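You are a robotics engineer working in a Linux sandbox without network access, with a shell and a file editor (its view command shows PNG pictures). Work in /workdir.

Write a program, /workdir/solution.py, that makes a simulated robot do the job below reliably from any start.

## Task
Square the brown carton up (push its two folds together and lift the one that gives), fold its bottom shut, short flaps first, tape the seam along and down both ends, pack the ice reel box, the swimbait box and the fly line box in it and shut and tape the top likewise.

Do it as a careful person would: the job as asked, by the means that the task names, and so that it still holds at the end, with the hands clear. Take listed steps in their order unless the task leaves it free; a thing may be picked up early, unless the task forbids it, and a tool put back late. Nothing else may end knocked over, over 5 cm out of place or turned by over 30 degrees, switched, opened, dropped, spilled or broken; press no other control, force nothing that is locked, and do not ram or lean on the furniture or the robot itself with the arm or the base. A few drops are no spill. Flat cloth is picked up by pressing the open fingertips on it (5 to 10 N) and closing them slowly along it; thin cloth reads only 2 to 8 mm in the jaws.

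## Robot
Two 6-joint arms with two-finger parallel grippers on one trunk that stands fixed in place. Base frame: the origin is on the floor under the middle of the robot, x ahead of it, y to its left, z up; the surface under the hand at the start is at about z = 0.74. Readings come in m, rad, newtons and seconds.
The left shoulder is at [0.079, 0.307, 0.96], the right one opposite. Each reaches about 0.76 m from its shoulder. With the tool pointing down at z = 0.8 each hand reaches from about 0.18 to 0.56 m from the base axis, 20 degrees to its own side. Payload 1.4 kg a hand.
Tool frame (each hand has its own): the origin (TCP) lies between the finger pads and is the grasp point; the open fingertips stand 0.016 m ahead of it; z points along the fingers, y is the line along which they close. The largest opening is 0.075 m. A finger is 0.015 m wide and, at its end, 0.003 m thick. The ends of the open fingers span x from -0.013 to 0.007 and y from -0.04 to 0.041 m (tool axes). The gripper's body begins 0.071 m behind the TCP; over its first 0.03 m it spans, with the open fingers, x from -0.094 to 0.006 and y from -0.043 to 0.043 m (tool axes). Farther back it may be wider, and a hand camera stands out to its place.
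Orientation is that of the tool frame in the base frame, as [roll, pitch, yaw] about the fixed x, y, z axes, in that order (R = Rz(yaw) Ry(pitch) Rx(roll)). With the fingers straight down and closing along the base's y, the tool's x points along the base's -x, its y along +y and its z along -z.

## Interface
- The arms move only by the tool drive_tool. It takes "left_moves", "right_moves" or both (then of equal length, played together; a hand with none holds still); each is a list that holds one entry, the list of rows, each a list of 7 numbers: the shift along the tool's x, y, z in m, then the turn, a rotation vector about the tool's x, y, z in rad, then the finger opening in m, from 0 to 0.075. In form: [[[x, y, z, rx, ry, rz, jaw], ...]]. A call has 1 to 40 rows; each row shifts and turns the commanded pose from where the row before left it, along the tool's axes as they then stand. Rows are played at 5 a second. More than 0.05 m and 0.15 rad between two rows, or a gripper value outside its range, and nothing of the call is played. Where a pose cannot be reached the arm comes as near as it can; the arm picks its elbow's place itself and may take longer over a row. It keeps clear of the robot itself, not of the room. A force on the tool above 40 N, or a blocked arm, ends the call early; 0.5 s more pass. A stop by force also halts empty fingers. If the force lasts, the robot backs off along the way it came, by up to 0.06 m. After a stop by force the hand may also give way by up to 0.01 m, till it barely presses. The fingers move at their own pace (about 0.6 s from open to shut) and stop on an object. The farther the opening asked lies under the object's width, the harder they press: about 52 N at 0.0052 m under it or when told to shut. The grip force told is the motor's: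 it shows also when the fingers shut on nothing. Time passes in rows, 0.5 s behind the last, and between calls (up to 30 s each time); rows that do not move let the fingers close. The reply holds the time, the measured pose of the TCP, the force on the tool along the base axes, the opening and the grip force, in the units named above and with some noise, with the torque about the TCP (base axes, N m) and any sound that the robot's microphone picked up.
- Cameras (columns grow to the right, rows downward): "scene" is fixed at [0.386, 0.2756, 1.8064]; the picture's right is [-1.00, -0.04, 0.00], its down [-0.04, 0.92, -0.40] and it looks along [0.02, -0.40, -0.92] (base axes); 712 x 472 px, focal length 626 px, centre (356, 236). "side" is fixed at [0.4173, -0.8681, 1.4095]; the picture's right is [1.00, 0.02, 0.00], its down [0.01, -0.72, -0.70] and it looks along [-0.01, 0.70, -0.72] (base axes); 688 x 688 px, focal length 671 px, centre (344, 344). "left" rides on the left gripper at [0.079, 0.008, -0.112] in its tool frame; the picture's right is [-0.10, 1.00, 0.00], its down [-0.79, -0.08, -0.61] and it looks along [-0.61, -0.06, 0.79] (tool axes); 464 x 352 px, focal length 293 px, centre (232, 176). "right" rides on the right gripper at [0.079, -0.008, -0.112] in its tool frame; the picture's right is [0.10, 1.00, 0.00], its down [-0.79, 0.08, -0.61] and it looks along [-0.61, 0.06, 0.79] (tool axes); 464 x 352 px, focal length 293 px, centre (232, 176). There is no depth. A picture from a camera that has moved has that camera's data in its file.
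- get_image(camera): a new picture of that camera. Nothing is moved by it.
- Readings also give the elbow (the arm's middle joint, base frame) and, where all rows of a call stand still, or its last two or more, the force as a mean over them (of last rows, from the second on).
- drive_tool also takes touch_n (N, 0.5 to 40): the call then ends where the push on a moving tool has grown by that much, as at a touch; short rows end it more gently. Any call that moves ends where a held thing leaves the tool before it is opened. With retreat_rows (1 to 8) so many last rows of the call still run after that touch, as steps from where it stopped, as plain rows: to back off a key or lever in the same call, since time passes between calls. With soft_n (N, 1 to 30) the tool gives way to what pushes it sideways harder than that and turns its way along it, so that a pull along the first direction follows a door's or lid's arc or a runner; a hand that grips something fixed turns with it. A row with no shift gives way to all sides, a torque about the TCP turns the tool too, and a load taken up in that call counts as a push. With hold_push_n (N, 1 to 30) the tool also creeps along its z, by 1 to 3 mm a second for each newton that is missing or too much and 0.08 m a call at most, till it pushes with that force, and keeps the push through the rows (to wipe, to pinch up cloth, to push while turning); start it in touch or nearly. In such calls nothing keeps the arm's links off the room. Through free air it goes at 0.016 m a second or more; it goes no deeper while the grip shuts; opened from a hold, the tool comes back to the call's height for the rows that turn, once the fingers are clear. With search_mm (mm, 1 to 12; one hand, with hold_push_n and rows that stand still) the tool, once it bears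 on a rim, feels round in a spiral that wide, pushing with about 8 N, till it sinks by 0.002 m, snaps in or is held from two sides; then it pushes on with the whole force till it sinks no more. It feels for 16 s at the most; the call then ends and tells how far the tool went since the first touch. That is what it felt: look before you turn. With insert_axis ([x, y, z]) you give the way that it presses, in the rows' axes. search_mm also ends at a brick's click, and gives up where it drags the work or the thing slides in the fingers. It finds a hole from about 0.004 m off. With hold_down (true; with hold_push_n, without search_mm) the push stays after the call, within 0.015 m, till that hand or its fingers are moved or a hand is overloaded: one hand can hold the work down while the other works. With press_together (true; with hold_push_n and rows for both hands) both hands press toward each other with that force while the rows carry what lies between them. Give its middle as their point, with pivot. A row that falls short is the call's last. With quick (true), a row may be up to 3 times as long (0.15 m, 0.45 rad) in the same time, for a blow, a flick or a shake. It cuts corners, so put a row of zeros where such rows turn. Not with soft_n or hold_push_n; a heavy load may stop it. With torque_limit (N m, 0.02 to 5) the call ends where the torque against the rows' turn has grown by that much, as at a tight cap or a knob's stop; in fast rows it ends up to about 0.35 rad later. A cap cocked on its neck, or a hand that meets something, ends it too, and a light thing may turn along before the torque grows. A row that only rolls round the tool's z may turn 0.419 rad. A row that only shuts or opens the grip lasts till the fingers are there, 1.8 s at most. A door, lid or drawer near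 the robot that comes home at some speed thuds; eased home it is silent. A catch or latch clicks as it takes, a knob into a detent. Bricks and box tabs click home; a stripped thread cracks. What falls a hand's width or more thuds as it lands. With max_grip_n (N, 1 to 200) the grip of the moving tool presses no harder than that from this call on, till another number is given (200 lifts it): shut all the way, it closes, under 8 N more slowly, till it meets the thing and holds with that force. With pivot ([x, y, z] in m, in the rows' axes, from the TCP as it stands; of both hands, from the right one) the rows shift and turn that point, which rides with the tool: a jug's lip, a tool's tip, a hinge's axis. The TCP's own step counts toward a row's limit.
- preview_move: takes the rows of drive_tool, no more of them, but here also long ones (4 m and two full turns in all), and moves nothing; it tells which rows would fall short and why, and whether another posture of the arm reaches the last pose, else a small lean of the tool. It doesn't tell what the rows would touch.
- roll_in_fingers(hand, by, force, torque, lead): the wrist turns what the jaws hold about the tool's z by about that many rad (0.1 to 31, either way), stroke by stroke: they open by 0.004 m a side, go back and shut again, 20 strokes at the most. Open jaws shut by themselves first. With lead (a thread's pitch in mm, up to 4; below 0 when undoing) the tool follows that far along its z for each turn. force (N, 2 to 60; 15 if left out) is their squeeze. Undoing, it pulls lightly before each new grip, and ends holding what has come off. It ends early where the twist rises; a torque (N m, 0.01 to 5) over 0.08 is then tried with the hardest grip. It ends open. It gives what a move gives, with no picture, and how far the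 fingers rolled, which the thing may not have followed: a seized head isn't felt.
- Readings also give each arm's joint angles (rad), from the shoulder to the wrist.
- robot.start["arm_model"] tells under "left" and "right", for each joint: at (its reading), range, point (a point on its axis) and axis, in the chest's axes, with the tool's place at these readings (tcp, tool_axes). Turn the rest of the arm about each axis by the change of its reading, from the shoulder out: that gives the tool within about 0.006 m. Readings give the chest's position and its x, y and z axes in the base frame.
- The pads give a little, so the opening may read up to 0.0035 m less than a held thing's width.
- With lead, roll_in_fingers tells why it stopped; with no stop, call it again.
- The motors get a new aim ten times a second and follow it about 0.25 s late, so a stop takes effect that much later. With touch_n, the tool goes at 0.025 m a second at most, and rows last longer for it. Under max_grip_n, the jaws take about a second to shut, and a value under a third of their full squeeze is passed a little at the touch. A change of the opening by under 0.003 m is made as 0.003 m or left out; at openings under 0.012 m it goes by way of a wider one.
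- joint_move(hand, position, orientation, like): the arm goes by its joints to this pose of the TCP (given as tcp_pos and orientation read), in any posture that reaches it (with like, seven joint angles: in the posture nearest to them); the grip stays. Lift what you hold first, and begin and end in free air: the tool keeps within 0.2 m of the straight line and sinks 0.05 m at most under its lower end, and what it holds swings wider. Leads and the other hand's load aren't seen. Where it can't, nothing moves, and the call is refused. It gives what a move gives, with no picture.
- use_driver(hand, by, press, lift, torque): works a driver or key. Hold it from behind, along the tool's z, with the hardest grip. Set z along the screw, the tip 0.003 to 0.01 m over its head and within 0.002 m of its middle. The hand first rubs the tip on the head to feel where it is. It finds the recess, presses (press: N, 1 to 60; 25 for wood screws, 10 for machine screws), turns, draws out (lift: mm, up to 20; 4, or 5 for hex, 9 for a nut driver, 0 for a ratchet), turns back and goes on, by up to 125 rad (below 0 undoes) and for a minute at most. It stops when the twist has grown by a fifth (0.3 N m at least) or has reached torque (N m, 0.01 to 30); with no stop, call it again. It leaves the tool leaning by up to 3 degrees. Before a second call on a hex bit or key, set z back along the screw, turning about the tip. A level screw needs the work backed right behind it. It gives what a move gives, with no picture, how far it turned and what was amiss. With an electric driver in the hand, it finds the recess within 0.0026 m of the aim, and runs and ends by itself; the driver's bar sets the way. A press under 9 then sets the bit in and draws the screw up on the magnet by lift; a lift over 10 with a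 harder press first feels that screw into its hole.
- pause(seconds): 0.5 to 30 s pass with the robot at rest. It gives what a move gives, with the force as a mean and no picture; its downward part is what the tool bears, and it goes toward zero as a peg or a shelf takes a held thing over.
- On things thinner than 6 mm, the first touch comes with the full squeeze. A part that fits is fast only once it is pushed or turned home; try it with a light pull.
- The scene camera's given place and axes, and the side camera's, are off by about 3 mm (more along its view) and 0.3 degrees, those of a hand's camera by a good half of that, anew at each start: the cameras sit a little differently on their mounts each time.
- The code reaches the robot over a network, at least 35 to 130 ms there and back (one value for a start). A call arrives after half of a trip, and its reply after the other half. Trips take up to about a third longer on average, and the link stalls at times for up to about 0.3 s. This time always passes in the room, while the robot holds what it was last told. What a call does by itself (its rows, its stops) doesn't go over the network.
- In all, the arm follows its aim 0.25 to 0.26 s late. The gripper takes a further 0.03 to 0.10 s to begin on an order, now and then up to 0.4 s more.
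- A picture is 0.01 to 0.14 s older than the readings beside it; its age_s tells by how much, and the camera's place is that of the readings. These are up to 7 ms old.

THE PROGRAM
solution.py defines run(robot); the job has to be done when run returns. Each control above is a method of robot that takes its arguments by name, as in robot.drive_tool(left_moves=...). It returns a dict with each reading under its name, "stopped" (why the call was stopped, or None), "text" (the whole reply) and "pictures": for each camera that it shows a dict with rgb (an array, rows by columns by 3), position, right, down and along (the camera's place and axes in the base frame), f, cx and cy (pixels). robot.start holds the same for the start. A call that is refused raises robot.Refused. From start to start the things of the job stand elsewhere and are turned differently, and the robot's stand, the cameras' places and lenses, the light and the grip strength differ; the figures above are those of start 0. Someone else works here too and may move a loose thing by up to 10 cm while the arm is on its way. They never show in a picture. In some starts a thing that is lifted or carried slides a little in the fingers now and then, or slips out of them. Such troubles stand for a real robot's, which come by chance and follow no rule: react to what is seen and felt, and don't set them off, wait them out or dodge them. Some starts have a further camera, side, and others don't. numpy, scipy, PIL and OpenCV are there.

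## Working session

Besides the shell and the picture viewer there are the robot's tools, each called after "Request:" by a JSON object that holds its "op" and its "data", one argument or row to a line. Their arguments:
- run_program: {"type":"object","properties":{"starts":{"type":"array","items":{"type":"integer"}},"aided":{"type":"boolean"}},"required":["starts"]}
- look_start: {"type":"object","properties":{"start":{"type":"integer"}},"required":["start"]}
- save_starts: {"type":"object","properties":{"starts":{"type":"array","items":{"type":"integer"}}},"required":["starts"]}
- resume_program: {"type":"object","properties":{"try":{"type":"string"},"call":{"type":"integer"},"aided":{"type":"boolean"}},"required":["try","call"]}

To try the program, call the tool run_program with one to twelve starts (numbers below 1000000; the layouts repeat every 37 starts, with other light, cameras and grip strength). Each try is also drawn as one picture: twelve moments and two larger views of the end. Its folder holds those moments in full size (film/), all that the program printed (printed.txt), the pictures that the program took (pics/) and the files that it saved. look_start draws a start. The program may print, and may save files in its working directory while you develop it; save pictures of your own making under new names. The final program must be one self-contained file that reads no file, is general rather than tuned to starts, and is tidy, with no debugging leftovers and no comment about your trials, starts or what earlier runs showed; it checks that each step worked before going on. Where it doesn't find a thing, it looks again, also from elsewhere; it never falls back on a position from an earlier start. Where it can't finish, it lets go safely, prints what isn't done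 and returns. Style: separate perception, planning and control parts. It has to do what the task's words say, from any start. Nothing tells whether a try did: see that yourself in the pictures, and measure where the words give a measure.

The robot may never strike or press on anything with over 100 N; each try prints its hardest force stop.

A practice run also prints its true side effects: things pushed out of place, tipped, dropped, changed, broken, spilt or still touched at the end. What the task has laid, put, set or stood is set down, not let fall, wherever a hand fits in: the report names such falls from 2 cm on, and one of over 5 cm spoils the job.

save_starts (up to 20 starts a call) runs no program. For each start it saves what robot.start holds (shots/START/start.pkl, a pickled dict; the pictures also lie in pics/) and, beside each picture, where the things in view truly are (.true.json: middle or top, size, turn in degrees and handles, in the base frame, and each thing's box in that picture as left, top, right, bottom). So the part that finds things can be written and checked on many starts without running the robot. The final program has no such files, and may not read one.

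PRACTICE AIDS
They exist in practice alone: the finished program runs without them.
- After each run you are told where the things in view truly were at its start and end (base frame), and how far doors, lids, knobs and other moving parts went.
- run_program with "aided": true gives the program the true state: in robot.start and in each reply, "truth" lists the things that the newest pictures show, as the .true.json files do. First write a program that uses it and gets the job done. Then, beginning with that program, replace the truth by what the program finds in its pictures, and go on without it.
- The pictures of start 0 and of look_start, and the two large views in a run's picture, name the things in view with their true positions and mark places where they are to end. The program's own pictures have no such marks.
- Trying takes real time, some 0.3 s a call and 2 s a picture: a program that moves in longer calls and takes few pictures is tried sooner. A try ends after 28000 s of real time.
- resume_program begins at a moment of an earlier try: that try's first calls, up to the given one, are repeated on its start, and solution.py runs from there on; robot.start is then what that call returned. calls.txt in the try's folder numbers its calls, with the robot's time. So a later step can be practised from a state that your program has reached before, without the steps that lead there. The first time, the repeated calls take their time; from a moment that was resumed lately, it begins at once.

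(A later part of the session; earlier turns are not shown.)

```bash
cd /workdir; cat src/30_vision.py src/32_finding.py src/40_scene.py
```

```text
# ----------------------------------------------------------------------------------------------
# Perception: pictures, colours and outlines
# ----------------------------------------------------------------------------------------------

# A colour is a line of (log red/green, log blue/green) values from pale to deep, with a tolerance,
# and the least and the most brightness beside that of the table.
TABLE_COLOUR = vec(-0.06, 0.045)
COLOURS = {
    "card": ((0.28, -0.40), (0.40, -0.62), 0.12, (0.2, 9)),
    "tape": ((0.47, -0.85), (0.66, -1.50), 0.15, (0.2, 9)),
    "blue": ((-0.27, 0.46), (-0.70, 0.95), 0.17, (0.12, 9)),
    "green": ((-0.36, -0.42), (-1.20, -0.95), 0.24, (0.15, 9)),
    "yellow": ((0.20, -0.90), (0.32, -2.40), 0.19, (0.2, 9)),
    "red": ((0.75, -0.05), (1.80, -0.20), 0.28, (0.2, 9)),
    "paper": ((0.0, -0.02), (0.14, -0.2), 0.09, (1.1, 9)),
    "table": ((-0.05, 0.03), (-0.10, 0.10), 0.06, (0.6, 1.35)),
}
PRINTED = ("blue", "green", "yellow", "paper")
EDGES = [(a, b) for a, b in itertools.combinations(range(8), 2) if np.abs(CORNERS[a] - CORNERS[b]).sum() == 2]


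def sample(image, pixels):
    flat = pixels.reshape(-1, 2)[:, ::-1].T
    planes = image.reshape(*image.shape[:2], -1)
    values = [ndimage.map_coordinates(planes[..., k], flat, order=1, mode="nearest") for k in range(planes.shape[2])]
    return np.stack(values, axis=-1).reshape(pixels.shape[:-1] + image.shape[2:])


def camera_frame(picture):
    return pose(picture["position"], unit(np.array([picture[k] for k in ("right", "down", "along")])).T)


class View:
    """A picture with its camera's pose and a mask of the parts in which the robot is not in the way."""

    def __init__(self, camera, picture, calibration, arms):
        self.camera, self.given = camera, camera_frame(picture)
        self.frame = calibration.camera(camera, self.given)
        self.focal, self.centre = picture["f"], vec(picture["cx"], picture["cy"]) - 0.5
        self.rgb = np.asarray(picture["rgb"], np.float32)
        self.free = np.ones(self.rgb.shape[:2], np.uint8)
        for balls in arms:
            for limb in np.split(balls, LIMB_ENDS):
                self.hide(limb)
        smooth = cv2.GaussianBlur(self.rgb, (0, 0), 0.7) + 3
        self.chroma, self.light = np.log(smooth[..., [0, 2]] / smooth[..., 1:2]), smooth.mean(axis=-1)
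        self.balance()
        self.likeness = {}

    def hide(self, balls, margin=3):
        balls = balls[self.depth(balls[:, :3]) > 0.03]
        if len(balls):
            radii = self.focal * balls[:, 3] / self.depth(balls[:, :3]) + margin
            ring = swung(X[:2], Y[:2], np.arange(12) * np.pi / 6)
            self.fill(self.free, self.project(balls[:, :3])[:, None] + radii[:, None, None] * ring, 0)

    def balance(self):
        """Take out the picture's colour cast and brightness, by the table's colour."""
        x, y = grid(np.arange(0.2, 0.8, 0.015), np.arange(-0.7, 0.5, 0.015))
        pixels = self.project(np.column_stack([x, y, np.full(len(x), TABLE)]))
        pixels = pixels[self.lookup(self.free, pixels) > 0]
        chroma, light = sample(self.chroma, pixels), sample(self.light, pixels)
        table = (np.linalg.norm(chroma - TABLE_COLOUR, axis=-1) < 0.13) & (light > 70) & (light < 200)
        if table.sum() > 40:
            self.chroma -= np.float32(np.median(chroma[table], axis=0) - TABLE_COLOUR)
        self.light /= np.median(light[table]) if table.sum() > 40 else 125

    def like(self, colour):
        """For each pixel, from 0 to 1, how well it matches the colour. Tape and print count as what they are on."""
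        if colour not in self.likeness:
            pale, deep, tolerance, (dark, bright) = map(np.float32, COLOURS[colour])
            share = np.clip(dot(self.chroma - pale, deep - pale) / dot(deep - pale, deep - pale), 0, 1)
            off = self.chroma - pale - share[..., None] * (deep - pale)
            likeness = ((self.light > dark) & (self.light < bright)) / (1 + (dot(off, off) / tolerance ** 2) ** 2)
            if colour == "card":
                likeness = np.maximum(likeness, self.like("tape"))
            if colour in PRINTED:
                likeness = cv2.morphologyEx(likeness, cv2.MORPH_CLOSE, cv2.getStructuringElement(cv2.MORPH_ELLIPSE, (9, 9)))
            self.likeness[colour] = likeness
        return self.likeness[colour]

    def project(self, points, frame=None):
        local = apply(inverse(self.frame if frame is None else frame), points)
        return self.centre + self.focal * local[..., :2] / np.maximum(local[..., 2:], 0.01)

    def depth(self, points):
        return (points - self.frame[:3, 3]) @ self.frame[:3, 2]

    def clear_to(self, points, blocks):
        """Which points the camera has in sight, with neither the robot nor these blocks in the way."""
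        seen = (self.lookup(self.free, self.project(points)) > 0) & (self.depth(points) > 0.03)
        for block in blocks:
            seen &= ~block.hides(self.frame[:3, 3], points)
        return seen

    @staticmethod
    def lookup(image, pixels):
        column, row = np.moveaxis(np.rint(pixels).astype(int), -1, 0)
        within = (column >= 0) & (column < image.shape[1]) & (row >= 0) & (row < image.shape[0])
        return image[row * within, column * within] * within

    @staticmethod
    def fill(mask, pixels, value):
        hull = cv2.convexHull(np.int32(8 * np.clip(pixels, -3000, 3000)).reshape(-1, 2))
        cv2.fillConvexPoly(mask, hull, value, shift=3)

    def cover(self, blocks):
        """The pixels that these blocks would cover."""
        mask = np.zeros_like(self.free)
        for block in blocks:
            if self.depth(block.corners()).max() > 0.02:
                self.fill(mask, self.project(block.corners()), 1)
        return mask


class Outline:
    """Points on the silhouette of some blocks, as one view would show it, with their outward normals."""

    def __init__(self, view, blocks, hiding=(), pitch=6):
        self.view = view
        owners, points, normals = [np.zeros(0, int)], [np.zeros((0, 3))], [np.zeros((0, 2))]
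        for index, block in enumerate(blocks):
            facing = CORNERS * block.local(view.frame[:3, 3]) > block.half
            corners = view.project(block.corners())
            for a, b in EDGES:
                length = np.hypot(*(corners[b] - corners[a]))
                count = round(min(length, 600) / pitch)
                if count and facing[a][CORNERS[a] == CORNERS[b]].sum() == 1:
                    normal = (corners[b] - corners[a])[::-1] * (1, -1) / length
                    shares = (np.arange(count)[:, None] + 0.5) / count
                    owners.append(np.full(count, index))
                    points.append((CORNERS[a] + shares * (CORNERS[b] - CORNERS[a])) * block.half)
                    normals.append(np.tile(normal * np.sign(normal @ (corners[a] - corners.mean(axis=0))), (count, 1)))
        self.owners, self.points, self.normals = map(np.concatenate, (owners, points, normals))
        places = self.places(blocks)
        pixels, covered = view.project(places), view.cover(blocks)
        keep = view.clear_to(places, hiding)
        for out in (-3, 3):
            keep &= view.lookup(view.free, pixels + out * self.normals) > 0
        for out in (2, 4):
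            keep &= view.lookup(covered, pixels + out * self.normals) == 0
        self.owners, self.points, self.normals, self.pixels = (
            values[keep] for values in (self.owners, self.points, self.normals, pixels))
        self.scale = view.focal / max(view.depth(blocks[0].frame[:3, 3]), 0.1)
        self.edges, self.weights = self.pixels, np.zeros(len(self.pixels))

    def places(self, blocks):
        frames = np.array([block.frame for block in blocks])[self.owners]
        return dot(frames[:, :3, :3], self.points[:, None]) + frames[:, :3, 3]

    def search(self, colour, within):
        """Find along each normal where the colour ends, within some distance on the thing."""
        if len(self.pixels):
            reach = int(np.clip(within * self.scale, 3, 40))
            steps = np.arange(-reach - 3, reach + 4)
            lines = self.pixels[:, None] + steps[:, None] * self.normals[:, None]
            likeness = sample(self.view.like(colour), lines)
            free = ndimage.minimum_filter1d(self.view.lookup(self.view.free, lines), 7, axis=1)
            drops = (free * ndimage.correlate1d(likeness, vec(1, 1, 1, 0, -1, -1, -1) / 3, axis=1))[:, 3:-3]
            best = np.argmax(drops * (1 - 0.3 * (steps[3:-3] / reach) ** 2), axis=1)
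            self.weights = np.clip(2 * drops[np.arange(len(best)), best] - 0.5, 0, 1)
            self.edges = self.pixels + self.sharpened(self.sharpened(steps[3:-3][best]))[:, None] * self.normals
        return self

    def sharpened(self, offsets):
        across = offsets[:, None] + np.linspace(-2.5, 2.5, 11)
        rgb = sample(self.view.rgb, self.pixels[:, None] + across[..., None] * self.normals[:, None])
        contrast = unit(rgb[:, :2].mean(axis=1) - rgb[:, -2:].mean(axis=1) + 1e-3)
        contrast -= 0.8 * contrast.mean(axis=1, keepdims=True)
        falls = np.maximum(-np.diff(dot(rgb, contrast[:, None]), axis=1), 1e-3) ** 2
        return dot(falls, across[:, 1:] - 0.25) / falls.sum(axis=1)

    def misses(self, blocks, frame=None):
        """How far the points lie beyond their edges, as a length on the thing."""
        return dot(self.view.project(self.places(blocks), frame) - self.edges, self.normals) / self.scale


def adjust(misses, weights, values, spread, width):
    """Robust Gauss-Newton steps toward small weighted misses, for values that are expected near zero."""
    base = misses(values)
    slopes = np.column_stack([(misses(values + 0.01 * step) - base) * 100 for step in np.diag(spread)])
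    change = np.zeros(len(values))
    for scale in width * vec(3, 2, 1.5, 1, 1, 1):
        trust = weights / (1 + ((base + slopes @ change) / scale) ** 2) ** 2 / width ** 2
        normal = slopes.T @ (slopes * trust[:, None]) + np.eye(len(values))
        change = -np.linalg.solve(normal, slopes.T @ (trust * base) + values / spread)
    return values + change * spread


def agreement(outlines, blocks, within=0.0025):
    """How many points of the outlines lie on edges in the pictures, and how many there are."""
    hits = np.concatenate([(line.weights > 0.3) & (np.abs(line.misses(blocks)) < within) for line in outlines])
    return hits.sum(), len(hits)


# ----------------------------------------------------------------------------------------------
# Perception: calibration, and finding the things
# ----------------------------------------------------------------------------------------------

JOINT_DOUBT = vec(0.5, 1.0, 1.0, 2.0, 2.0, 3.0) * DEG
MOUNT_DOUBT = vec(*[0.0018] * 3, *[0.2 * DEG] * 3)
FIXED_DOUBT = vec(0.003, 0.003, 0.006, *[0.3 * DEG] * 3)
PLACE_DOUBT = vec(0.03, 0.03, 0.3)
NARROWING = (0.024, 0.012, 0.006, 0.003, 0.003)


def read_pose(reading, hand):
    return pose(reading[hand + "_tcp_pos"], Rotation.from_euler("xyz", reading[hand + "_orientation"]).as_matrix())


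def nudged(frame, values):
    """A pose slid along the table and turned about its own place."""
    return shifted(turned(frame, values[2] * Z, frame[:3, 3]), (values[0], values[1], 0))


class Calibration:
    """What lies between the told poses of hands and cameras and the true ones."""

    def __init__(self, start):
        self.cameras = list(start["pictures"])
        self.mounts = {hand: inverse(read_pose(start, hand)) @ camera_frame(start["pictures"][hand]) for hand in HANDS}
        self.doubt = np.concatenate([JOINT_DOUBT] * 2 + [MOUNT_DOUBT if c in HANDS else FIXED_DOUBT for c in self.cameras])
        self.values = np.zeros(len(self.doubt))

    def bent(self, hand, tool, sense):
        offsets = self.values.reshape(-1, 6)[HANDS.index(hand)]
        return bent(hand, tool, sense * (offsets + sag(hand, tool))) @ inverse(bent(hand, tool, 0)) @ tool

    def true(self, hand, read):
        return self.bent(hand, read, 1)

    def read(self, hand, true):
        return self.bent(hand, true, -1)

    def camera(self, camera, given):
        if camera in HANDS:
            given = self.true(camera, given @ inverse(self.mounts[camera])) @ self.mounts[camera]
        error = self.values.reshape(-1, 6)[2 + self.cameras.index(camera)]
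        return given @ pose(error[:3], rot(error[3:]))

    def fit(self, views, carton, hiding):
        """Fit all errors, and the carton's place, to its outline in many views."""
        start, values = carton.frame, np.append(self.values, np.zeros(3))

        def misses(trial):
            self.values, carton.frame = trial[:-3], nudged(start, trial[-3:])
            blocks = carton.blocks()
            for view in views:
                view.frame = self.camera(view.camera, view.given)
            return np.concatenate([line.misses(blocks) for line in lines])

        for within in (0.036, 0.024) + NARROWING:
            lines = [Outline(view, carton.blocks(), hiding).search("card", within) for view in views]
            weights = 0.05 * np.concatenate([line.weights for line in lines])
            values = adjust(misses, weights, values, np.append(self.doubt, PLACE_DOUBT), within / 3)
            misses(values)
        return Fit(carton, *agreement(lines, carton.blocks()))


class Fit:
    """A thing as fitted to some views: how many points of its outline they show, and what share lie on edges."""

    def __init__(self, thing, hits, shown):
        self.thing, self.hits, self.shown, self.share = thing, hits, shown, hits / max(shown, 1)
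        self.merit = hits * self.share


def at(thing, frame):
    twin = copy.copy(thing)
    twin.frame = frame
    return twin


def variants(thing):
    """The thing as a function of the values that pictures can correct, and how far each may be off."""
    if not isinstance(thing, Carton) or thing.is_flat():
        return lambda values: at(thing, nudged(thing.frame, values)), PLACE_DOUBT

    def shape(values):
        carton = thing.changed(lean=thing.lean + values[3], upper=thing.upper + values[4:])
        return at(carton, carton.resting(nudged(thing.frame, values)))

    loose = np.where(np.abs(thing.upper - SHUT) < 12 * DEG, 1, 8) if thing.stands() else np.ones(4)
    return shape, np.concatenate([PLACE_DOUBT, [5 * DEG if thing.stands() else 20 * DEG], loose * DEG])


def refined(views, thing, hiding, narrowing=NARROWING):
    """Fit a thing to the views from nearby."""
    shape, spread = variants(thing)
    values = np.zeros(len(spread))
    (colour, _), = thing.parts.items()

    def seen(trial):
        variant = shape(trial)
        return moved(variant.frame, variant.parts[colour])

    def misses(trial):
        blocks = seen(trial)
        return np.concatenate([line.misses(blocks) for line in lines])

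    for within in narrowing:
        lines = [Outline(view, seen(values), hiding).search(colour, within) for view in views]
        weights = np.concatenate([line.weights * (0.15 if line.view.camera in HANDS else 0.1) for line in lines])
        values = adjust(misses, weights, values, spread, within / 3)
    return Fit(shape(values), *agreement(lines, seen(values)))


def likeliest(views, thing, frames, inset, pitch, count=1):
    """Those of many poses at which the thing's edges lie best within its colour."""
    (colour, blocks), = thing.parts.items()
    points = np.vstack([block.rim(inset, pitch) for block in blocks])
    points = points[np.unique(np.rint(points / (0.7 * pitch)), axis=0, return_index=True)[1]]
    votes = [(view, view.free * np.minimum(2.5 * cv2.blur(view.like(colour), (3, 3)) - 1, 1)) for view in views]
    scores = np.concatenate([sum(view.lookup(vote, view.project(apply(part, points))).sum(axis=-1) for view, vote in votes)
                             for part in np.array_split(frames, len(frames) // 2000 + 1)])
    chosen = []
    for _ in range(count):
        chosen.append(frames[scores.argmax()])
        distance, angle = gap(frames, chosen[-1])
        scores[(distance < 0.04) & (angle < 25 * DEG)] = -np.inf
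    return chosen


def scattered(frame, spots, turns):
    """A pose moved to each spot on the table and turned by each angle."""
    spot, turn = grid(np.arange(len(spots)), turns)
    return upright(np.column_stack([spots[spot], np.full(len(spot), frame[2, 3])]), turn) @ pose(axes=frame[:3, :3])


def spots_in(xs, ys, pitch):
    return np.column_stack(grid(np.arange(*xs, pitch), np.arange(*ys, pitch)))


def spots_with(views, colour, height, count):
    """The spots above the table at which the views agree best on this colour."""
    spots = spots_in((0.1, 0.9), (-0.85, 0.6), 0.008)
    points = np.column_stack([spots, np.full(len(spots), height)])
    votes = sum(view.lookup(view.free * (cv2.blur(view.like(colour), (5, 5)) - 0.2), view.project(points))
                for view in views)
    best = np.argsort(-votes)[:count]
    return spots[best[votes[best] > 0.2]]


def guesses(views, thing, attitudes):
    """A few likely poses of a thing anywhere on the table, resting in one of these attitudes."""
    (colour, blocks), = thing.parts.items()
    found = []
    for axes in attitudes:
        frame = thing.resting(pose(axes=axes))
        if colour == "card":
            frames = scattered(frame, spots_in((0.2, 0.66), (-0.5, 0.3), 0.015), np.arange(-90, 90, 6) * DEG)
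            found += likeliest(views, thing, frames, 0.008, 0.06, count=3)
        elif colour == "paper":
            frames = scattered(frame, spots_in((0.45, 0.9), (-0.45, 0.2), 0.012), np.arange(-28, 29, 4) * DEG)
            found += likeliest(views, thing, frames, 0.007, 0.03, count=3)
        elif len(spots := spots_with(views, colour, TABLE + 0.03, 150)):
            frames = scattered(frame, spots, np.arange(0, 360, 10) * DEG)
            frames = shifted(frames, (frames[:, :3, 3] - apply(frames, blocks[0].frame[:3, 3])) * (1, 1, 0))
            found += likeliest(views, thing, frames, 0.004, 0.012, count=3)
    return [at(thing, frame) for frame in found]


def find(views, thing, attitudes, hiding):
    """The best fit of a thing anywhere on the table."""
    fits = [refined(views, guess, hiding, NARROWING[thing.name in ITEMS:]) for guess in guesses(views, thing, attitudes)]
    return max(fits, key=lambda fit: fit.merit, default=Fit(thing, 0, 0))


def resting_attitudes(thing):
    """The ways in which a thing may lie on the table."""
    if thing.name in ITEMS:
        return [np.eye(3), rot(SHUT * X), rot(SHUT * Y)]
    if thing.name == GUN:
        return [np.eye(3), rot(np.pi * X), *GUN_PROPPED]
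    if thing.is_flat():
        return [thing.frame[:3, :3]]
    return [np.eye(3), rot(SHUT * X), rot(np.pi * X)]


def nearest_twin(thing, frame):
    """Of a thing's poses that look alike, the one that is turned least from this frame."""
    if thing.name == GUN or gap(thing.frame, frame)[1] < SHUT:
        return thing
    twin = at(thing, nudged(thing.frame, (0, 0, np.pi)))
    if thing.name == CARTON and not thing.is_flat():
        twin = thing.half_turned()
    return min(thing, twin, key=lambda other: gap(other.frame, frame)[1])


def right_way_round(views, carton):
    """The flat carton or its half turn, whichever has the slots of its upper layer on dark lines."""
    def darkness(twin):
        along, end, across = grid(np.linspace(0.065, 0.115, 8), [-1, 1], np.linspace(-0.012, 0.012, 17))
        points = apply(twin.place(), np.column_stack([0.04 + across, end * along, np.full(len(end), 0.01)]))
        total = 0
        for view in views:
            light = sample(view.light, view.project(points)).reshape(-1, 17)
            seen = view.clear_to(points, ()).reshape(-1, 17).all(axis=1)
            total += np.sum(seen * (np.median(light, axis=1) - light.min(axis=1) - 0.2))
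        return total

    return max(carton, at(carton, nudged(carton.frame, (0, 0, np.pi))), key=darkness)


def find_table(views):
    """The outline of the part of the table that the views show."""
    xs, ys = np.arange(0.0, 1.0, 0.01), np.arange(-1.0, 0.8, 0.01)
    points = np.column_stack(grid(xs, ys, [TABLE]))
    votes = sum(view.lookup(view.free * (view.like("table") - 0.3), view.project(points)) for view in views)
    patches, count = ndimage.label(ndimage.binary_opening(votes.reshape(len(xs), -1) > 0.2, iterations=2))
    sizes = np.bincount(patches.ravel(), minlength=2)[1:]
    table = np.isin(patches, 1 + np.flatnonzero(sizes > 0.15 * sizes.max())).ravel()
    return ConvexHull(points[table, :2]).equations if count else None


# ----------------------------------------------------------------------------------------------
# Planning: the scene, and the rating of moves. A worth is the least margin of any joint, in rad,
# or the least clearance, with a centimetre counted as a quarter of a radian
# ----------------------------------------------------------------------------------------------

AMPLE, PER_METRE, LEAST = 0.4, 25, 0.04


class Mishap(Exception):
    """A step has gone wrong; it may be tried again."""


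class Scene:
    """What is known of the table and of the things on it."""

    def __init__(self):
        self.things, self.table = {}, None

    @property
    def carton(self):
        return self.things[CARTON]

    def put(self, thing):
        self.things[thing.name] = thing

    def having(self, *things):
        """A copy of the scene in which these things are otherwise."""
        twin = copy.copy(self)
        twin.things = {**self.things, **{thing.name: thing for thing in things}}
        return twin

    def without(self, *names):
        twin = copy.copy(self)
        twin.things = {name: thing for name, thing in self.things.items() if name not in names}
        return twin

    def blocks(self, *but):
        """The things as obstacles, a carton as its hull."""
        groups = [[thing.hull()] if name == CARTON else thing.blocks(0.008 * (name == LEAFLET))
                  for name, thing in self.things.items() if name not in but]
        return sum(groups, [])

    def hiding(self, name):
        """What may hide a thing from a camera."""
        return TRUNK + PLINTHS + [block for other, thing in self.things.items() if other != name
                                  for block in thing.blocks()]

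    def inland(self, points):
        """How far points lie within the table's edges."""
        return -(points[..., :2] @ self.table[:, :2].T + self.table[:, 2]).max(axis=-1)


def attitudes(tilts, step=20):
    """Tool orientations with the fingers leaning by these angles from straight down, every way round."""
    tilt, azimuth, roll = grid(np.array(tilts) * DEG, *[np.arange(0, 360, step) * DEG] * 2)
    along, level = swung(-Z, swung(X, Y, azimuth), tilt), swung(Y, -X, azimuth)
    return tool_axes(along, swung(level, cross(along, level), roll))[(tilt > 0) | (azimuth == 0)]


def worth(hand, tools, opening, blocks, load=None, slack=0.0, score=None):
    """The worth of each candidate; tools are stacked by moment, then by candidate. Slack adds to the clearance."""
    tools = np.asarray(tools)
    reach = reach_margin(hand, tools).min(axis=0)
    score = np.minimum(reach - 0.6 * np.maximum(reach - AMPLE / 2, 0), AMPLE if score is None else score)
    for moment in tools:
        keep = np.flatnonzero(score > 0)
        for part in np.array_split(keep, len(keep) // 500 + 1) if len(keep) else ():
            balls = arm_balls(hand, moment[part], opening, load)
            room = np.minimum(clearance(balls, blocks) + slack, own_room(balls) / 2)
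            score[part] = np.minimum(score[part], PER_METRE * room)
    return score


def best(score, what):
    index = np.unravel_index(np.argmax(score), np.shape(score))
    if score[index] < LEAST:
        raise Mishap("the arms find no way to " + what)
    return index if len(index) > 1 else index[0]


def apart(first, second):
    """The worth of the gap between the two arms."""
    return 5 * (spacing(first[..., 1::2, :], second[..., 1::2, :]) - 0.025)


def best_pair(tools, scores, openings, what, count=40):
    """For each hand the index of its candidate, so that both are good and the arms stay apart."""
    picks, balls = {}, {}
    for hand in HANDS:
        order = np.argsort(-scores[hand])[:max(np.sum(scores[hand] > scores[hand].max() / 2), 1)]
        picks[hand] = order[np.unique(np.int32(np.linspace(0, 1, count) ** 2 * (len(order) - 1)))]
        balls[hand] = arm_balls(hand, np.asarray(tools[hand])[:, picks[hand]], openings[hand])
    gaps = np.min([apart(left[:, None], right) for left, right in zip(*balls.values())], axis=0)
    left, right = (scores[hand][picks[hand]] for hand in HANDS)
    score = np.minimum(np.minimum.outer(left, right), gaps) + 0.02 * np.add.outer(left, right)
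    return {hand: picks[hand][index] for hand, index in zip(HANDS, best(score, what))}, score.max()


class Stroke:
    """Tool poses in turn, each with the force that a point of the tool is to push with there."""

    def __init__(self, hand, tools, forces=(0, 0, 0), points=TIP, worth=0.0):
        self.hand, self.tools, self.worth = hand, np.asarray(tools), worth
        self.forces, self.points = (np.broadcast_to(values, (len(tools), 3)) for values in (forces, points))

    def moved(self, shift):
        return Stroke(self.hand, shift @ self.tools, self.forces @ shift[:3, :3].T, self.points, self.worth)

    def aims(self):
        return [pressing(self.hand, *moment) for moment in zip(self.tools, self.forces, self.points)]
```

```bash
cd /workdir; cat src/42_plan_looks.py src/43_plan_flat.py src/44_plan_flaps.py src/45_plan_carry.py src/46_plan_items.py
```

```text
# ----------------------------------------------------------------------------------------------
# Planning: where to look from, and where to wait
# ----------------------------------------------------------------------------------------------

@functools.cache
def postures(hand):
    """Many roomy postures of an arm over the table, as joint angles and tool poses."""
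    random = np.random.default_rng(0)
    joints = random.uniform(JOINT_LOW + 0.2, JOINT_HIGH - 0.2, (200000, 6))
    joints[:, 0] = SIDE[hand] * random.uniform(-1.3, 0.7, len(joints))
    tools = arm_forward(hand, joints)[0]
    x, _, z = tools[:, :3, 3].T
    keep = (x > 0.2) & (z > 0.8) & (z < 1.15) & (tools[:, 2, 2] < 0.2)
    keep &= np.abs(arm_posture(hand, tools)[0] - joints).max(axis=-1) < 0.01
    joints, tools = joints[keep], tools[keep]
    keep = own_room(arm_balls(hand, tools, OPEN)) > 0.04
    return joints[keep], tools[keep]


def stride(first, second):
    """How far apart two postures are, by the joint that takes longest."""
    return np.abs((first - second) * (1, 1, 1, 0.6, 0.5, 0.4)).max(axis=-1)


def plan_look(scene, hand, mount, now, other_arm, points, unlike=(), facing=None, distance=0.33):
    """A tool pose from which the hand's camera sees the points: near to the present one and unlike earlier ones.

    Where the points lie on a face, facing is its normal.
    """
    joints, tools = postures(hand)
    cameras = tools @ mount
    across, down, depth = np.moveaxis(apply(inverse(cameras), points), -1, 0)
    seen = (depth > 0.14) & (np.abs(across) < 0.7 * depth) & (down > -0.54 * depth) & (down < 0.2 * depth)
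    score = seen.mean(axis=1) - 2 * np.abs(depth.mean(axis=1) - distance)
    score -= 0.15 * stride(joints, arm_posture(hand, now)[0])
    if len(unlike):
        earlier = arm_posture(hand, np.array(unlike))[0]
        score += 0.5 * np.minimum(np.linalg.norm(joints[:, None] - earlier, axis=-1).min(axis=1), 1.6)
    if facing is not None:
        score += 1.5 * np.minimum(unit(cameras[:, :3, 3] - points.mean(axis=0)) @ facing, 0.75)
    order = np.argsort(-score)[:1500]
    balls = arm_balls(hand, tools[order], OPEN)
    order = order[(clearance(balls, scene.blocks() + [TABLE_BLOCK]) > 0.04) & (apart(balls, other_arm) > 0.25)][:80]
    if not len(order):
        raise Mishap("the arms find no way to take a look")
    hidden = [np.any([block.hides(eye, points) for block in TRUNK + scene.blocks()
                      if block.distance(points).max() > 0.005], axis=0).mean() for eye in cameras[order, :3, 3]]
    return tools[order[np.argmax(score[order] - hidden)]]


def plan_rest(hand, eyes):
    """A pose to wait in, drawn back to the side, that hides little of the work from these fixed cameras."""
    yaw, out, height = grid(SIDE[hand] * np.arange(0.2, 1.3, 0.2), vec(0.2, 0.25), vec(0.96, 1.04, 1.12))
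    outward = swung(X, Y, yaw)
    tools = pose(ARM_BASE[hand] * (1, 1, 0) + out[:, None] * outward + height[:, None] * Z,
                 tool_axes(swung(-Z, outward, 3 * (height - 0.9)), -outward))
    balls = arm_balls(hand, tools, OPEN)[:, PALM.start:]
    score = np.minimum(reach_margin(hand, tools), 0.3) + 5 * np.minimum(own_room(arm_balls(hand, tools, OPEN)), 0.04)
    points = np.column_stack(grid(np.linspace(0.25, 0.55, 5), np.linspace(-0.35, 0.15, 7), (0.76, 0.9)))
    for eye in eyes:
        rays, toward = unit(points - eye), balls[..., :3] - eye
        misses = np.sqrt(dot(toward, toward)[..., None] - np.maximum(toward @ rays.T, 0) ** 2) - balls[..., 3:]
        score -= (misses.min(axis=1) < 0).mean(axis=1) + (np.linalg.norm(toward, axis=-1).min(axis=1) < 0.2)
    return tools[np.argmax(score - 0.05 * np.abs(np.abs(yaw) - 0.6))]


def plan_withdrawal(scene, hand, tool, opening, other_arm, load=None):
    """A short straight way out from wherever a hand has stopped."""
    back = -tool[:3, 2]
    home = unit((ARM_BASE[hand] + 0.2 * X - tool[:3, 3]) * (1, 1, 0))
    ways = unit(np.array([back, back + Z, Z + 0.01 * back, Z + home, back + home + Z, back + home, Z - home]))
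    ends = shifted(tool, np.vstack([length * ways for length in (0.09, 0.06, 0.03)]))
    blocks = [block for thing in scene.things.values() for block in thing.blocks()] + TRUNK + [TABLE_BLOCK]
    rooms = [np.minimum(clearance(balls, blocks), spacing(balls, other_arm) - 0.03)
             for balls in (arm_balls(hand, shifted(tool, share * (ends[:, :3, 3] - tool[:3, 3])), opening, load)
                           for share in (0.25, 0.5, 1))]
    score = np.minimum(rooms, 0.05).sum(axis=0) + np.minimum(reach_margin(hand, ends) - LEAST, 0)
    return ends[np.argmax(score)]


# ----------------------------------------------------------------------------------------------
# Planning: sliding the flat carton and squaring it up. A place is the middle of the wall that it lies on
# ----------------------------------------------------------------------------------------------

FOLD, SHORT_WALL = INSIDE[0] / 2, INSIDE[1]
FLAT_MIDDLE, FLAT_SIZE = pose((SHORT_WALL / 2, 0, 0.006)), (0.372, 0.255, 0.012)
PAD_EDGE = vec(-0.003, -OPEN / 2, 0.016)
TABLE_FRICTION = 0.38
NOTCH, OVERBENT = 0.008, 145 * DEG


def flat_room(scene, places):
    """How far a flat carton at these places is from other things, and its walls from the table's edge."""
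    rim = Block(FLAT_MIDDLE, FLAT_SIZE).rim(0, 0.03)
    points = apply(places, rim[rim[:, 2] > 0.006])
    room = clearance(with_radii(points, np.zeros(points.shape[-2])), scene.blocks(CARTON))
    walls = apply(places, np.column_stack(grid((-FOLD, FOLD + SHORT_WALL), (-0.02, 0.02), [0])))
    return room, scene.inland(walls).min(axis=-1)


def pressed_along(hand, axes, spots, push):
    """A stroke in which the fingertips come down on something, slide it through these spots and let go."""
    pulls = TABLE_FRICTION * push * unit(np.gradient(spots, axis=0) + 1e-9) - push * Z
    spots = np.vstack([spots[0] + 0.03 * Z, spots[0], spots[0], spots, spots[-1], spots[-1], spots[-1] + 0.03 * Z])
    forces = np.vstack([np.zeros((2, 3)), -push * Z, pulls, -push * Z, np.zeros((2, 3))])
    return Stroke(hand, placed(TIP, axes, spots), forces)


def plan_slide(scene, goal):
    """Strokes in which both hands press on the flat carton and slide it toward a place; and how far it gets."""
    start, axes, plans = scene.carton.place(), attitudes(range(0, 46, 15), 30), []
    for share, order in itertools.product((1, 0.6, 0.35), (HANDS, HANDS[::-1])):
        places = between(start @ FLAT_MIDDLE, goal @ FLAT_MIDDLE, np.linspace(0, share, 9)) @ inverse(FLAT_MIDDLE)
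        pick, inset = grid(np.arange(len(axes)), vec(0, 0.04))
        spots, tools, scores = {}, {}, {}
        for hand, end in zip(order, (-1, 1)):
            along = SHORT_WALL / 2 + end * (0.15 - inset)
            spots[hand] = apply(places, along[:, None] * X + 0.009 * Z)
            tools[hand] = placed(TIP, axes[pick], spots[hand][::4])
            scores[hand] = worth(hand, np.concatenate([tools[hand], shifted(tools[hand][::2], 0.03 * Z)]), 0,
                                 scene.blocks(CARTON)) - inset
            palms = arm_balls(hand, tools[hand][0], 0)[:, PALM.start:]
            scores[hand] = np.minimum(scores[hand], PER_METRE * clearance(palms, [TABLE_BLOCK]) - 0.3)
        try:
            chosen, score = best_pair(tools, scores, dict.fromkeys(HANDS, 0), "slide the carton")
        except Mishap:
            continue
        strokes = [pressed_along(hand, axes[pick[chosen[hand]]], spots[hand][:, chosen[hand]], 9) for hand in HANDS]
        plans.append((min(score, 0.2) + 0.15 * share, strokes, places[-1]))
        if score > 0.15:
            break
    if not plans:
        raise Mishap("the arms find no way to slide the carton")
    return max(plans, key=lambda plan: plan[0])[1:]


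class Squaring:
    """The left hand props one fold; a pad of the open right hand pushes the other fold and swings it up and over."""

    def __init__(self, place, opened):
        self.place, self.opened = place, opened
        self.levels = dict.fromkeys(HANDS, 0.0)

    def prop(self, back, height):
        axes = tool_axes(swung(-Z, X, 35 * DEG), -Y)
        return self.place @ placed(TIP, axes, vec(-FOLD - back, 0, self.levels["left"] + height))

    def pad(self, angle, out, up, tilt=20):
        """The pad's edge at an offset from the fold, as that stands with the walls opened by this angle."""
        spot = FOLD * X + SHORT_WALL * swung(X, Z, angle) + vec(out, 0, self.levels["right"] + up)
        return self.place @ placed(PAD_EDGE, tool_axes(swung(-Z, -X, tilt * DEG), -Y), spot)

    def beside(self, height):
        """Both hands a little outside the folds of the flat carton."""
        return {"left": self.prop(0.02, height), "right": self.pad(0, 0.018, height)}

    def lift(self):
        """Both hands' strokes, from beside the folds till the walls stand upright."""
        angles = vec(0, 0, 0, 6, 10, 15, 22, 30, 40, 50, 60, 70, 80, 90) * DEG
        angles = np.maximum(angles, self.opened)
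        squeeze = np.interp(angles / DEG, (6, 10, 15, 22, 30, 50), (26, 14, 6, 4, 2, 0))
        squeeze *= np.append((0, 0.15), np.ones(len(angles) - 2))
        pads = np.array([self.pad(angle, -0.006, NOTCH - SHORT_WALL * np.sin(FLAT)) for angle in angles])
        props = [self.prop(0.02, 0.001), self.prop(0.004, 0.001)] + [self.prop(0.004, 0)] * (len(pads) + 1)
        pads = np.concatenate([[self.pad(angles[0], 0.018, NOTCH - SHORT_WALL * np.sin(FLAT))] * 3, pads])
        squeeze = np.append(np.zeros(3), squeeze)[:, None]
        down = 8 * (np.arange(len(pads)) > 1)[:, None] * Z
        toward = unit(apply(self.place, -FOLD * X) - apply(pads, PAD_EDGE))
        return [Stroke("left", props, 0.85 * squeeze * self.place[:3, 0] - down),
                Stroke("right", pads, squeeze * toward, PAD_EDGE)]

    def steady(self):
        """The right hand takes the upper corner between its fingers."""
        return self.pad(88 * DEG, -0.002, BOARD - 0.028)

    def overbend(self):
        """The creases spring back, so the corner is taken far beyond upright."""
        return [self.pad(angle, -0.002, BOARD - 0.012, 8) for angle in np.linspace(93 * DEG, OVERBENT, 8)]

    def release(self):
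        back = [self.pad(angle * DEG, -0.002, BOARD - 0.009, 8) for angle in (135, 120, 105, 95, 85, 75)]
        return back + [self.pad(75 * DEG, 0.01, 0.04, 8)]

    def worth(self, blocks):
        """The worth of squaring at each of a stack of places."""
        left = [self.prop(0.02, 0.004), self.prop(0.06, 0.12)]
        right = [self.pad(0, 0.018, 0.004), self.pad(SHUT, 0, 0), self.pad(OVERBENT, 0, 0, 8)]
        return worth("right", right, OPEN, blocks, score=worth("left", left, 0, blocks))


# ----------------------------------------------------------------------------------------------
# Planning: folding flaps. The carton is light and slides, so flaps are pressed from above or pinched
# ----------------------------------------------------------------------------------------------

TIP_HEEL, TIP_TOE, SLANT = vec(-0.013, 0, 0.016), vec(0.007, 0, 0.016), vec(-0.034, 0, -0.015)


def on_edge(side, angle, axes, along):
    """The pose that sets a shut finger's slanted back on a flap's free edge, or its tip on the face; and that point."""
    lower = np.where(axes[..., 2, 1] > 0, -1.0, 1.0)[..., None] * Y
    slant, tip = SLANT + 0.010 * lower, TIP_HEEL + 0.003 * lower
    out, face = swung(Z, -side, angle), swung(side, Z, angle)
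    edge = crease(side) + FLAP * out + BOARD / 2 * face + along[..., None] * cross(Z, side)
    sunk = np.maximum(-dot(dot(axes, (tip - slant)[..., None, :]), face), 0)[..., None]
    return placed(slant, axes, edge + sunk * face), np.where(sunk > 0, tip, slant)


def plan_fold(scene, index, last, firmness=1.0):
    """One hand's stroke that wedges a flap over from above, beginning in the air over it."""
    carton, side = scene.carton, SIDES[index]
    seat, first = carton.seat(index), carton.upper[index]
    axes = attitudes(range(0, 71, 10), 15)
    back = axes @ (SLANT - TIP_HEEL) - 0.007 * np.abs(axes[:, 2, 1:2]) * Z
    slope = np.arctan2(back[:, 2], -back @ side)
    axes = axes[(slope > 17 * DEG) & (slope < 42 * DEG) & (-back @ side > 0.021)]
    pick, along, rise = grid(np.arange(len(axes)), vec(-0.035, 0, 0.035) if side[1] else vec(-0.015, 0.015), vec(0, 30) * DEG)

    def contact(angle, k):
        turn = rise[k] * np.clip((angle - 35 * DEG) / (45 * DEG), 0, 1)
        tool, point = on_edge(side, angle, rot(turn[..., None] * cross(Z, side)) @ axes[pick[k]], along[k])
        return seat @ tool, point

    angles = np.linspace(first, last, 5)
    tools = np.array([contact(angle, slice(None))[0] for angle in angles])
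    others = scene.blocks(CARTON) + [block for block in carton.without_flap(index) if block.frame[2, 3] > seat[2, 3] - 0.01]
    scores = []
    for hand in HANDS:
        score = worth(hand, np.concatenate([shifted(tools[:1], 0.025 * Z), tools]), 0, others, slack=0.003)
        good = score > 0
        for tool, angle in zip(tools, angles):
            body = arm_balls(hand, tool[good], 0)[:, PALM.start:]
            score[good] = np.minimum(score[good], PER_METRE * clearance(body, moved(seat, [flap(side, angle)])))
        scores.append(score - np.abs(along) / 2 - rise / 50)
    hand, k = best(np.array(scores), "fold a flap")
    angles = np.append(first, np.linspace(first, last, 17))
    tools, points = map(np.array, zip(*[contact(angle, k) for angle in angles]))
    down = firmness * np.interp(angles / DEG, (0, 10, 25, 50, 90), (14, 14, 10, 7, 9))
    inward = np.interp(angles / DEG, (0, 8, 25, 50), (2, 4, 2.5, 1))
    forces = -(down[:, None] * Z + inward[:, None] * (seat[:3, :3] @ side)) * (np.arange(len(angles)) > 0)[:, None]
    return Stroke(HANDS[hand], tools, forces, points, scores[hand][k])


def plan_straddle(scene, index):
    """A hand, and its pose for any opening and height, with one finger outside an end wall and one on its flap."""
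    carton, side = scene.carton, SIDES[index]
    seat, across = carton.seat(index), cross(Z, side)
    tilt, camera, along = grid(np.arange(-45, 46, 3) * DEG, vec(-1, 1), np.arange(-0.03, 0.031, 0.01))
    axes = tool_axes(swung(-Z, across, tilt), camera[:, None] * across)

    def astride(opening, height, k=slice(None)):
        inward = opening / 2 - 0.0027 - 0.45 * max(opening - 0.04, 0)
        return seat @ placed(TIP, axes[k], crease(side) - inward * side + height * Z + along[k][..., None] * across)

    beside = [block for k in LONGS for block in carton.blocks()[3 * k:3 * k + 2]] + scene.blocks(CARTON)
    tools = [astride(0.06, height) for height in (0.09, 0.03, -0.037)]
    scores = np.array([worth(hand, tools, 0.06, beside) - np.abs(along) for hand in HANDS])
    hand, k = best(scores, "crease a short flap")
    return HANDS[hand], lambda opening, height: astride(opening, height, k), scores.max()


# ----------------------------------------------------------------------------------------------
# Planning: moving and turning the squared carton
# ----------------------------------------------------------------------------------------------

PINCH_OPENING = 0.03


def carry_way(thing, goal, lift, count=9):
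    """Poses from where a thing is to a goal, a little over the table all the way."""
    return shifted(thing.resting(between(thing.frame, goal, np.linspace(0, 1, count))), lift * Z)


def way_room(scene, carton, way):
    """How far the carton stays from other things and from the robot's body."""
    hull = at(carton, pose()).hull()
    points = apply(way, hull.rim(0, 0.04)).reshape(-1, 3)
    return clearance(with_radii(points, np.zeros(len(points))), scene.blocks(CARTON) + TRUNK)


def pinches(carton):
    """Tool poses in the carton's frame that pinch an upper flap; and their worth as to the carton itself."""
    turn, camera, along, depth = grid(np.arange(-60, 61, 10) * DEG, vec(-1, 1), np.linspace(-1, 1, 7), vec(0, 0.012))
    axes = tool_axes(swung(-X, Y, turn), camera[:, None] * swung(Y, X, turn))
    alone, grips, scores = at(carton, pose()), [], []
    for index in range(4):
        board = carton.solids[3 * index + 1]
        spots = depth[:, None] * X + along[:, None] * (board.half[1] - 0.022) * Y
        tools = board.frame @ placed(TIP, axes, spots)
        finger = FINGER_BALLS + (0, PINCH_OPENING / 2, 0, 0)
        fingers = moved_balls(tools, np.vstack([finger, finger * (1, -1, 1, 1)]))
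        room = np.minimum(clearance(fingers, alone.without_flap(index)),
                          clearance(moved_balls(tools, PALM_BALLS), alone.blocks()))
        grips.append(tools)
        scores.append(np.minimum(PER_METRE * room + 0.05, AMPLE) - 0.03 * np.abs(along) - 2 * depth)
    grips, scores = np.concatenate(grips), np.concatenate(scores)
    return grips[scores > 0.1], scores[scores > 0.1]


def plan_pinch(scene, goals, lift):
    """A hand, its grip on an upper flap, and the carton's way to one of the goals; the first goals are preferred."""
    carton = scene.carton
    grips, fits = pinches(carton)
    back = pose((0, 0, -0.05))
    blocks, plans = scene.blocks(CARTON) + [TABLE_BLOCK], []
    for hand in HANDS:
        first = worth(hand, [carton.frame @ grips @ back, carton.frame @ grips], PINCH_OPENING, blocks, score=fits)
        held, first = grips[first > LEAST], first[first > LEAST]
        for rank, goal in enumerate(goals if len(held) else ()):
            way = carry_way(carton, goal, lift)
            room = way_room(scene, carton, way) - min(way_room(scene, carton, way[:1]) - 0.01, 0)
            tools = np.concatenate([way[::2, None] @ held, [goal @ held @ back]])
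            score = worth(hand, tools, 0.01, blocks, score=np.minimum(first, PER_METRE * room))
            for frame, moment in zip(way[::2], tools):
                links = arm_balls(hand, moment, 0)[:, LINKS]
                score = np.minimum(score, PER_METRE * clearance(links, [at(carton, frame).hull()]))
            plans.append((score.max() - 0.002 * rank, hand, held[score.argmax()], np.concatenate([way, goal[None]])))
    return plans[best(vec(0, *[plan[0] for plan in plans]), "move the carton") - 1]


def palms(end):
    """Tool poses in the carton's frame that set both open fingertips on an end wall; and the point that touches."""
    round_about, slant, camera = grid(np.arange(0, 360, 10) * DEG, np.arange(15, 66, 10) * DEG, vec(-1, 1))
    leaning = swung(Y, Z, round_about)
    points = np.where(camera[:, None] > 0, TIP_TOE, TIP_HEEL)
    axes = tool_axes(-swung(end, leaning, slant), -camera[:, None] * leaning)
    return placed(points, axes, end * (INSIDE[0] / 2 + BOARD)), points


def plan_squeeze(scene, goals, force=6):
    """Strokes in which both hands take the carton between them by its end walls and carry it to one of the goals."""
    carton, plans = scene.carton, []
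    blocks = scene.blocks(CARTON) + [TABLE_BLOCK]
    ends = {hand: X * SIDE[hand] * np.sign(carton.frame[1, 0]) for hand in HANDS}
    grips, points, first = {}, {}, {}
    for hand, end in ends.items():
        tools, touching = palms(end)
        score = worth(hand, [carton.frame @ shifted(tools, 0.025 * end)], OPEN, blocks + [carton.hull()])
        body = moved_balls(tools, PALM_BALLS)
        keep = (score > LEAST) & (clearance(body, [at(carton, pose()).hull()]) > 0.008)
        grips[hand], points[hand], first[hand] = tools[keep], touching[keep], score[keep]
    for rank, goal in enumerate(goals if all(map(len, grips.values())) else ()):
        way = np.concatenate([carton.frame[None], carry_way(carton, goal, 0.02), goal[None]])
        room = PER_METRE * way_room(scene, carton, way[2:])
        tools = {hand: np.concatenate([way[1::2, None] @ shifted(grips[hand], -0.008 * end),
                                       [goal @ shifted(grips[hand], 0.025 * end)]]) for hand, end in ends.items()}
        scores = {hand: worth(hand, tools[hand], OPEN, blocks, score=np.minimum(first[hand], room)) for hand in HANDS}
        plans.append((min(score.max() for score in scores.values()) - 0.002 * rank, way,
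                      {hand: scores[hand].argmax() for hand in HANDS}))
    score, way, picks = plans[best(vec(0, *[plan[0] for plan in plans]), "turn the carton over") - 1]
    way = np.concatenate([way[:1], way[:1], way, way[-1:], way[-1:]])
    off, firm = np.zeros((len(way), 1)), np.ones((len(way), 1))
    off[[0, -1]], firm[[0, 1, -2, -1]] = 0.025, 0
    return [Stroke(hand, way @ shifted(grips[hand][picks[hand]], off * end), -force * firm * (way[:, :3, :3] @ end),
                   points[hand][picks[hand]], score) for hand, end in ends.items()], way[-1]


# ----------------------------------------------------------------------------------------------
# Planning: picking boxes up, setting them aside and packing them
# ----------------------------------------------------------------------------------------------

HOVER = 0.055
FLOOR = -0.045
WORK_AREA = Block(pose((0.36, -0.18, TABLE)), (0.44, 0.66, 0.2))
# The ends of the carton stay free, so that the short flaps can be creased deep into it.
PACKING = {"ice reel box": upright(vec(0, 0.031, FLOOR), 0),
           "fly line box": upright(vec(0, -0.032, FLOOR), 0),
           "swimbait box": upright(vec(0, 0, FLOOR + 0.039), SHUT)}


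def width_in(box, grip):
    return 2 * np.abs(grip[:3, 1]) @ box.solids[0].half


def box_grips(box):
    """Tool poses in a box's frame that take it by two upright faces, and how much speaks against each."""
    half, up = box.solids[0].half, np.rint(box.frame[2, :3])
    tilt, camera, along = grid(np.arange(-60, 61, 5) * DEG, vec(-1, 1), vec(-0.6, -0.3, 0, 0.3, 0.6))
    grips, costs = [], []
    for closing in np.eye(3):
        if closing @ up == 0 and closing @ half < 0.03:
            length = cross(up, closing)
            axes = tool_axes(swung(-up, length, tilt), camera[:, None] * swung(length, up, tilt))
            spots = along[:, None] * length * half + (np.abs(up) @ half - 0.023) * up
            grips.append(placed(TIP, axes, spots))
            costs.append(0.12 * np.abs(along) + 0.03 * np.abs(tilt))
    return np.concatenate(grips), np.concatenate(costs)


def picks(scene, name, hand):
    """The grips with which a hand can take a box where it lies, and their worth."""
    box = scene.things[name]
    grips, costs = box_grips(box)
    tools = box.frame @ grips
    score = worth(hand, [tools, shifted(tools, HOVER * Z)], OPEN, scene.blocks(name), slack=0.004)
    palms = arm_balls(hand, tools, OPEN)[:, PALM]
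    score = np.minimum(score, PER_METRE * clearance(palms, [TABLE_BLOCK] + box.blocks()))
    keep = (score > LEAST) & (clearance(arm_balls(hand, tools, OPEN), [TABLE_BLOCK]) > 0.002)
    return grips[keep], score[keep], costs[keep]


def parking_spots(scene, name, keep_free):
    """Poses for a box in easy reach of the left hand, away from other things and from some blocks."""
    box = scene.things[name]
    frames = scattered(box.frame, spots_in((0.24, 0.56), (0.1, 0.45), 0.025), np.arange(0, 360, 30) * DEG)
    rim = apply(frames, box.solids[0].rim(0, 0.03))
    points = with_radii(rim, np.zeros(rim.shape[1]))
    room = np.min([clearance(points, scene.blocks(name)) - 0.03, clearance(points, keep_free),
                   scene.inland(rim).min(axis=1) - 0.015], axis=0)
    reach = np.linalg.norm(frames[:, :2, 3] - ARM_BASE["left"][:2], axis=1)
    score = 2 * np.minimum(room, 0.02) - np.maximum(np.abs(reach - 0.33) - 0.07, 0) - 0.15 * gap(frames, box.frame)[0]
    order = np.argsort(-score)
    return frames[order[room[order] > 0][:72]]


def plan_transfer(scene, name, goals):
    """A hand, its grip on a box and one of the goals, for a move across the table."""
    plans = []
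    for hand in HANDS:
        grips, first, costs = picks(scene, name, hand)
        for rank, goal in enumerate(goals if len(grips) else ()):
            tools = goal @ grips
            score = worth(hand, [tools, shifted(tools, HOVER * Z)], OPEN, scene.blocks(name), score=first)
            rating = np.where(score > LEAST, 1 + np.minimum(score, 0.25) - costs - 0.0005 * rank, 0)
            plans.append((rating.max(), hand, grips[rating.argmax()], goal))
    return plans[best(vec(0, *[plan[0] for plan in plans]), "move the " + name) - 1][1:]


def plan_pull(scene, name):
    """A stroke that presses on a box which is out of a good grip's reach, and draws it nearer."""
    box = scene.things[name]
    top = box.frame[:3, 3] * (1, 1, 2) - TABLE * Z
    hand = max(HANDS, key=lambda h: SIDE[h] * (top[1] + 0.12))
    axes = attitudes(range(0, 61, 10), 20)
    home = heading(ARM_BASE[hand] - top)
    ways = [0.12 * swung(X, Y, home + turn * DEG) for turn in (0, -20, 20, -40, 40, -60, 60)]
    rim = apply(box.frame, box.solids[0].rim(0, 0.03))
    rooms = [clearance(with_radii((rim + vec(0.3, 0.6, 1)[:, None, None] * way).reshape(-1, 3), np.zeros(3 * len(rim))),
                       scene.blocks(name)) for way in ways]
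    spots = top + np.linspace(0, 1, 4)[:, None] * ways[np.argmax(np.minimum(rooms, 0.02))]
    tools = [placed(TIP, axes, spot) for spot in (spots[0] + 0.03 * Z, spots[0], spots[-1])]
    score = worth(hand, tools, 0, scene.blocks(name) + [TABLE_BLOCK]) - 0.2 * np.abs(axes[:, 2, 1])
    return pressed_along(hand, axes[best(score, "reach the " + name)], spots, 4)


def packing_way(carton, box, lean, half_turn):
    """The box's poses from over the carton down to its place; it leans so that the hand keeps off the wall."""
    spot = PACKING[box.name]
    attitude = rot(-heading(box.frame[:3, :3] @ longest_level_axis(box)) * Z) @ box.frame[:3, :3]
    axes = rot(lean * np.sign(spot[1, 3]) * X) @ spot[:3, :3] @ rot(half_turn * np.pi * Z) @ attitude
    goal = pose(spot[:3, 3] - (box.corners() @ axes.T)[:, 2].min() * Z, axes)
    over = crease(Y)[2] + FLAP + 0.015 - spot[2, 3]
    return carton.frame @ shifted(goal, np.array([over * Z - 0.5 * spot[1, 3] * Y, 0.055 * Z, 0 * Z]))


def longest_level_axis(box):
    return X if abs(box.frame[2, 0]) < 0.7 else Y


def plan_packing(scene, name):
    """A hand, its grip on a box, and the box's way down into the carton."""
    carton, box, plans = scene.carton, scene.things[name], []
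    blocks = scene.blocks(CARTON, *ITEMS) + carton.blocks()
    for hand in HANDS:
        grips, first, costs = picks(scene, name, hand)
        leans = vec(5, 8, 11) * DEG if PACKING[name][1, 3] else [0]
        for lean, half_turn in itertools.product(leans if len(grips) else (), (0, 1)):
            way = packing_way(carton, box, lean, half_turn)
            tools = np.concatenate([way, [between(way[0], way[1], 0.5)]])[:, None] @ grips
            score = worth(hand, tools, width_in(box, grips[0]) + 0.006, blocks, slack=0.004, score=first)
            rating = np.where(score > LEAST, 1 + np.minimum(score, 0.25) - 0.3 * costs - 0.3 * lean, 0)
            plans.append((rating.max(), hand, grips[rating.argmax()], way))
    return plans[best(vec(0, *[plan[0] for plan in plans]), "pack the " + name) - 1]
```

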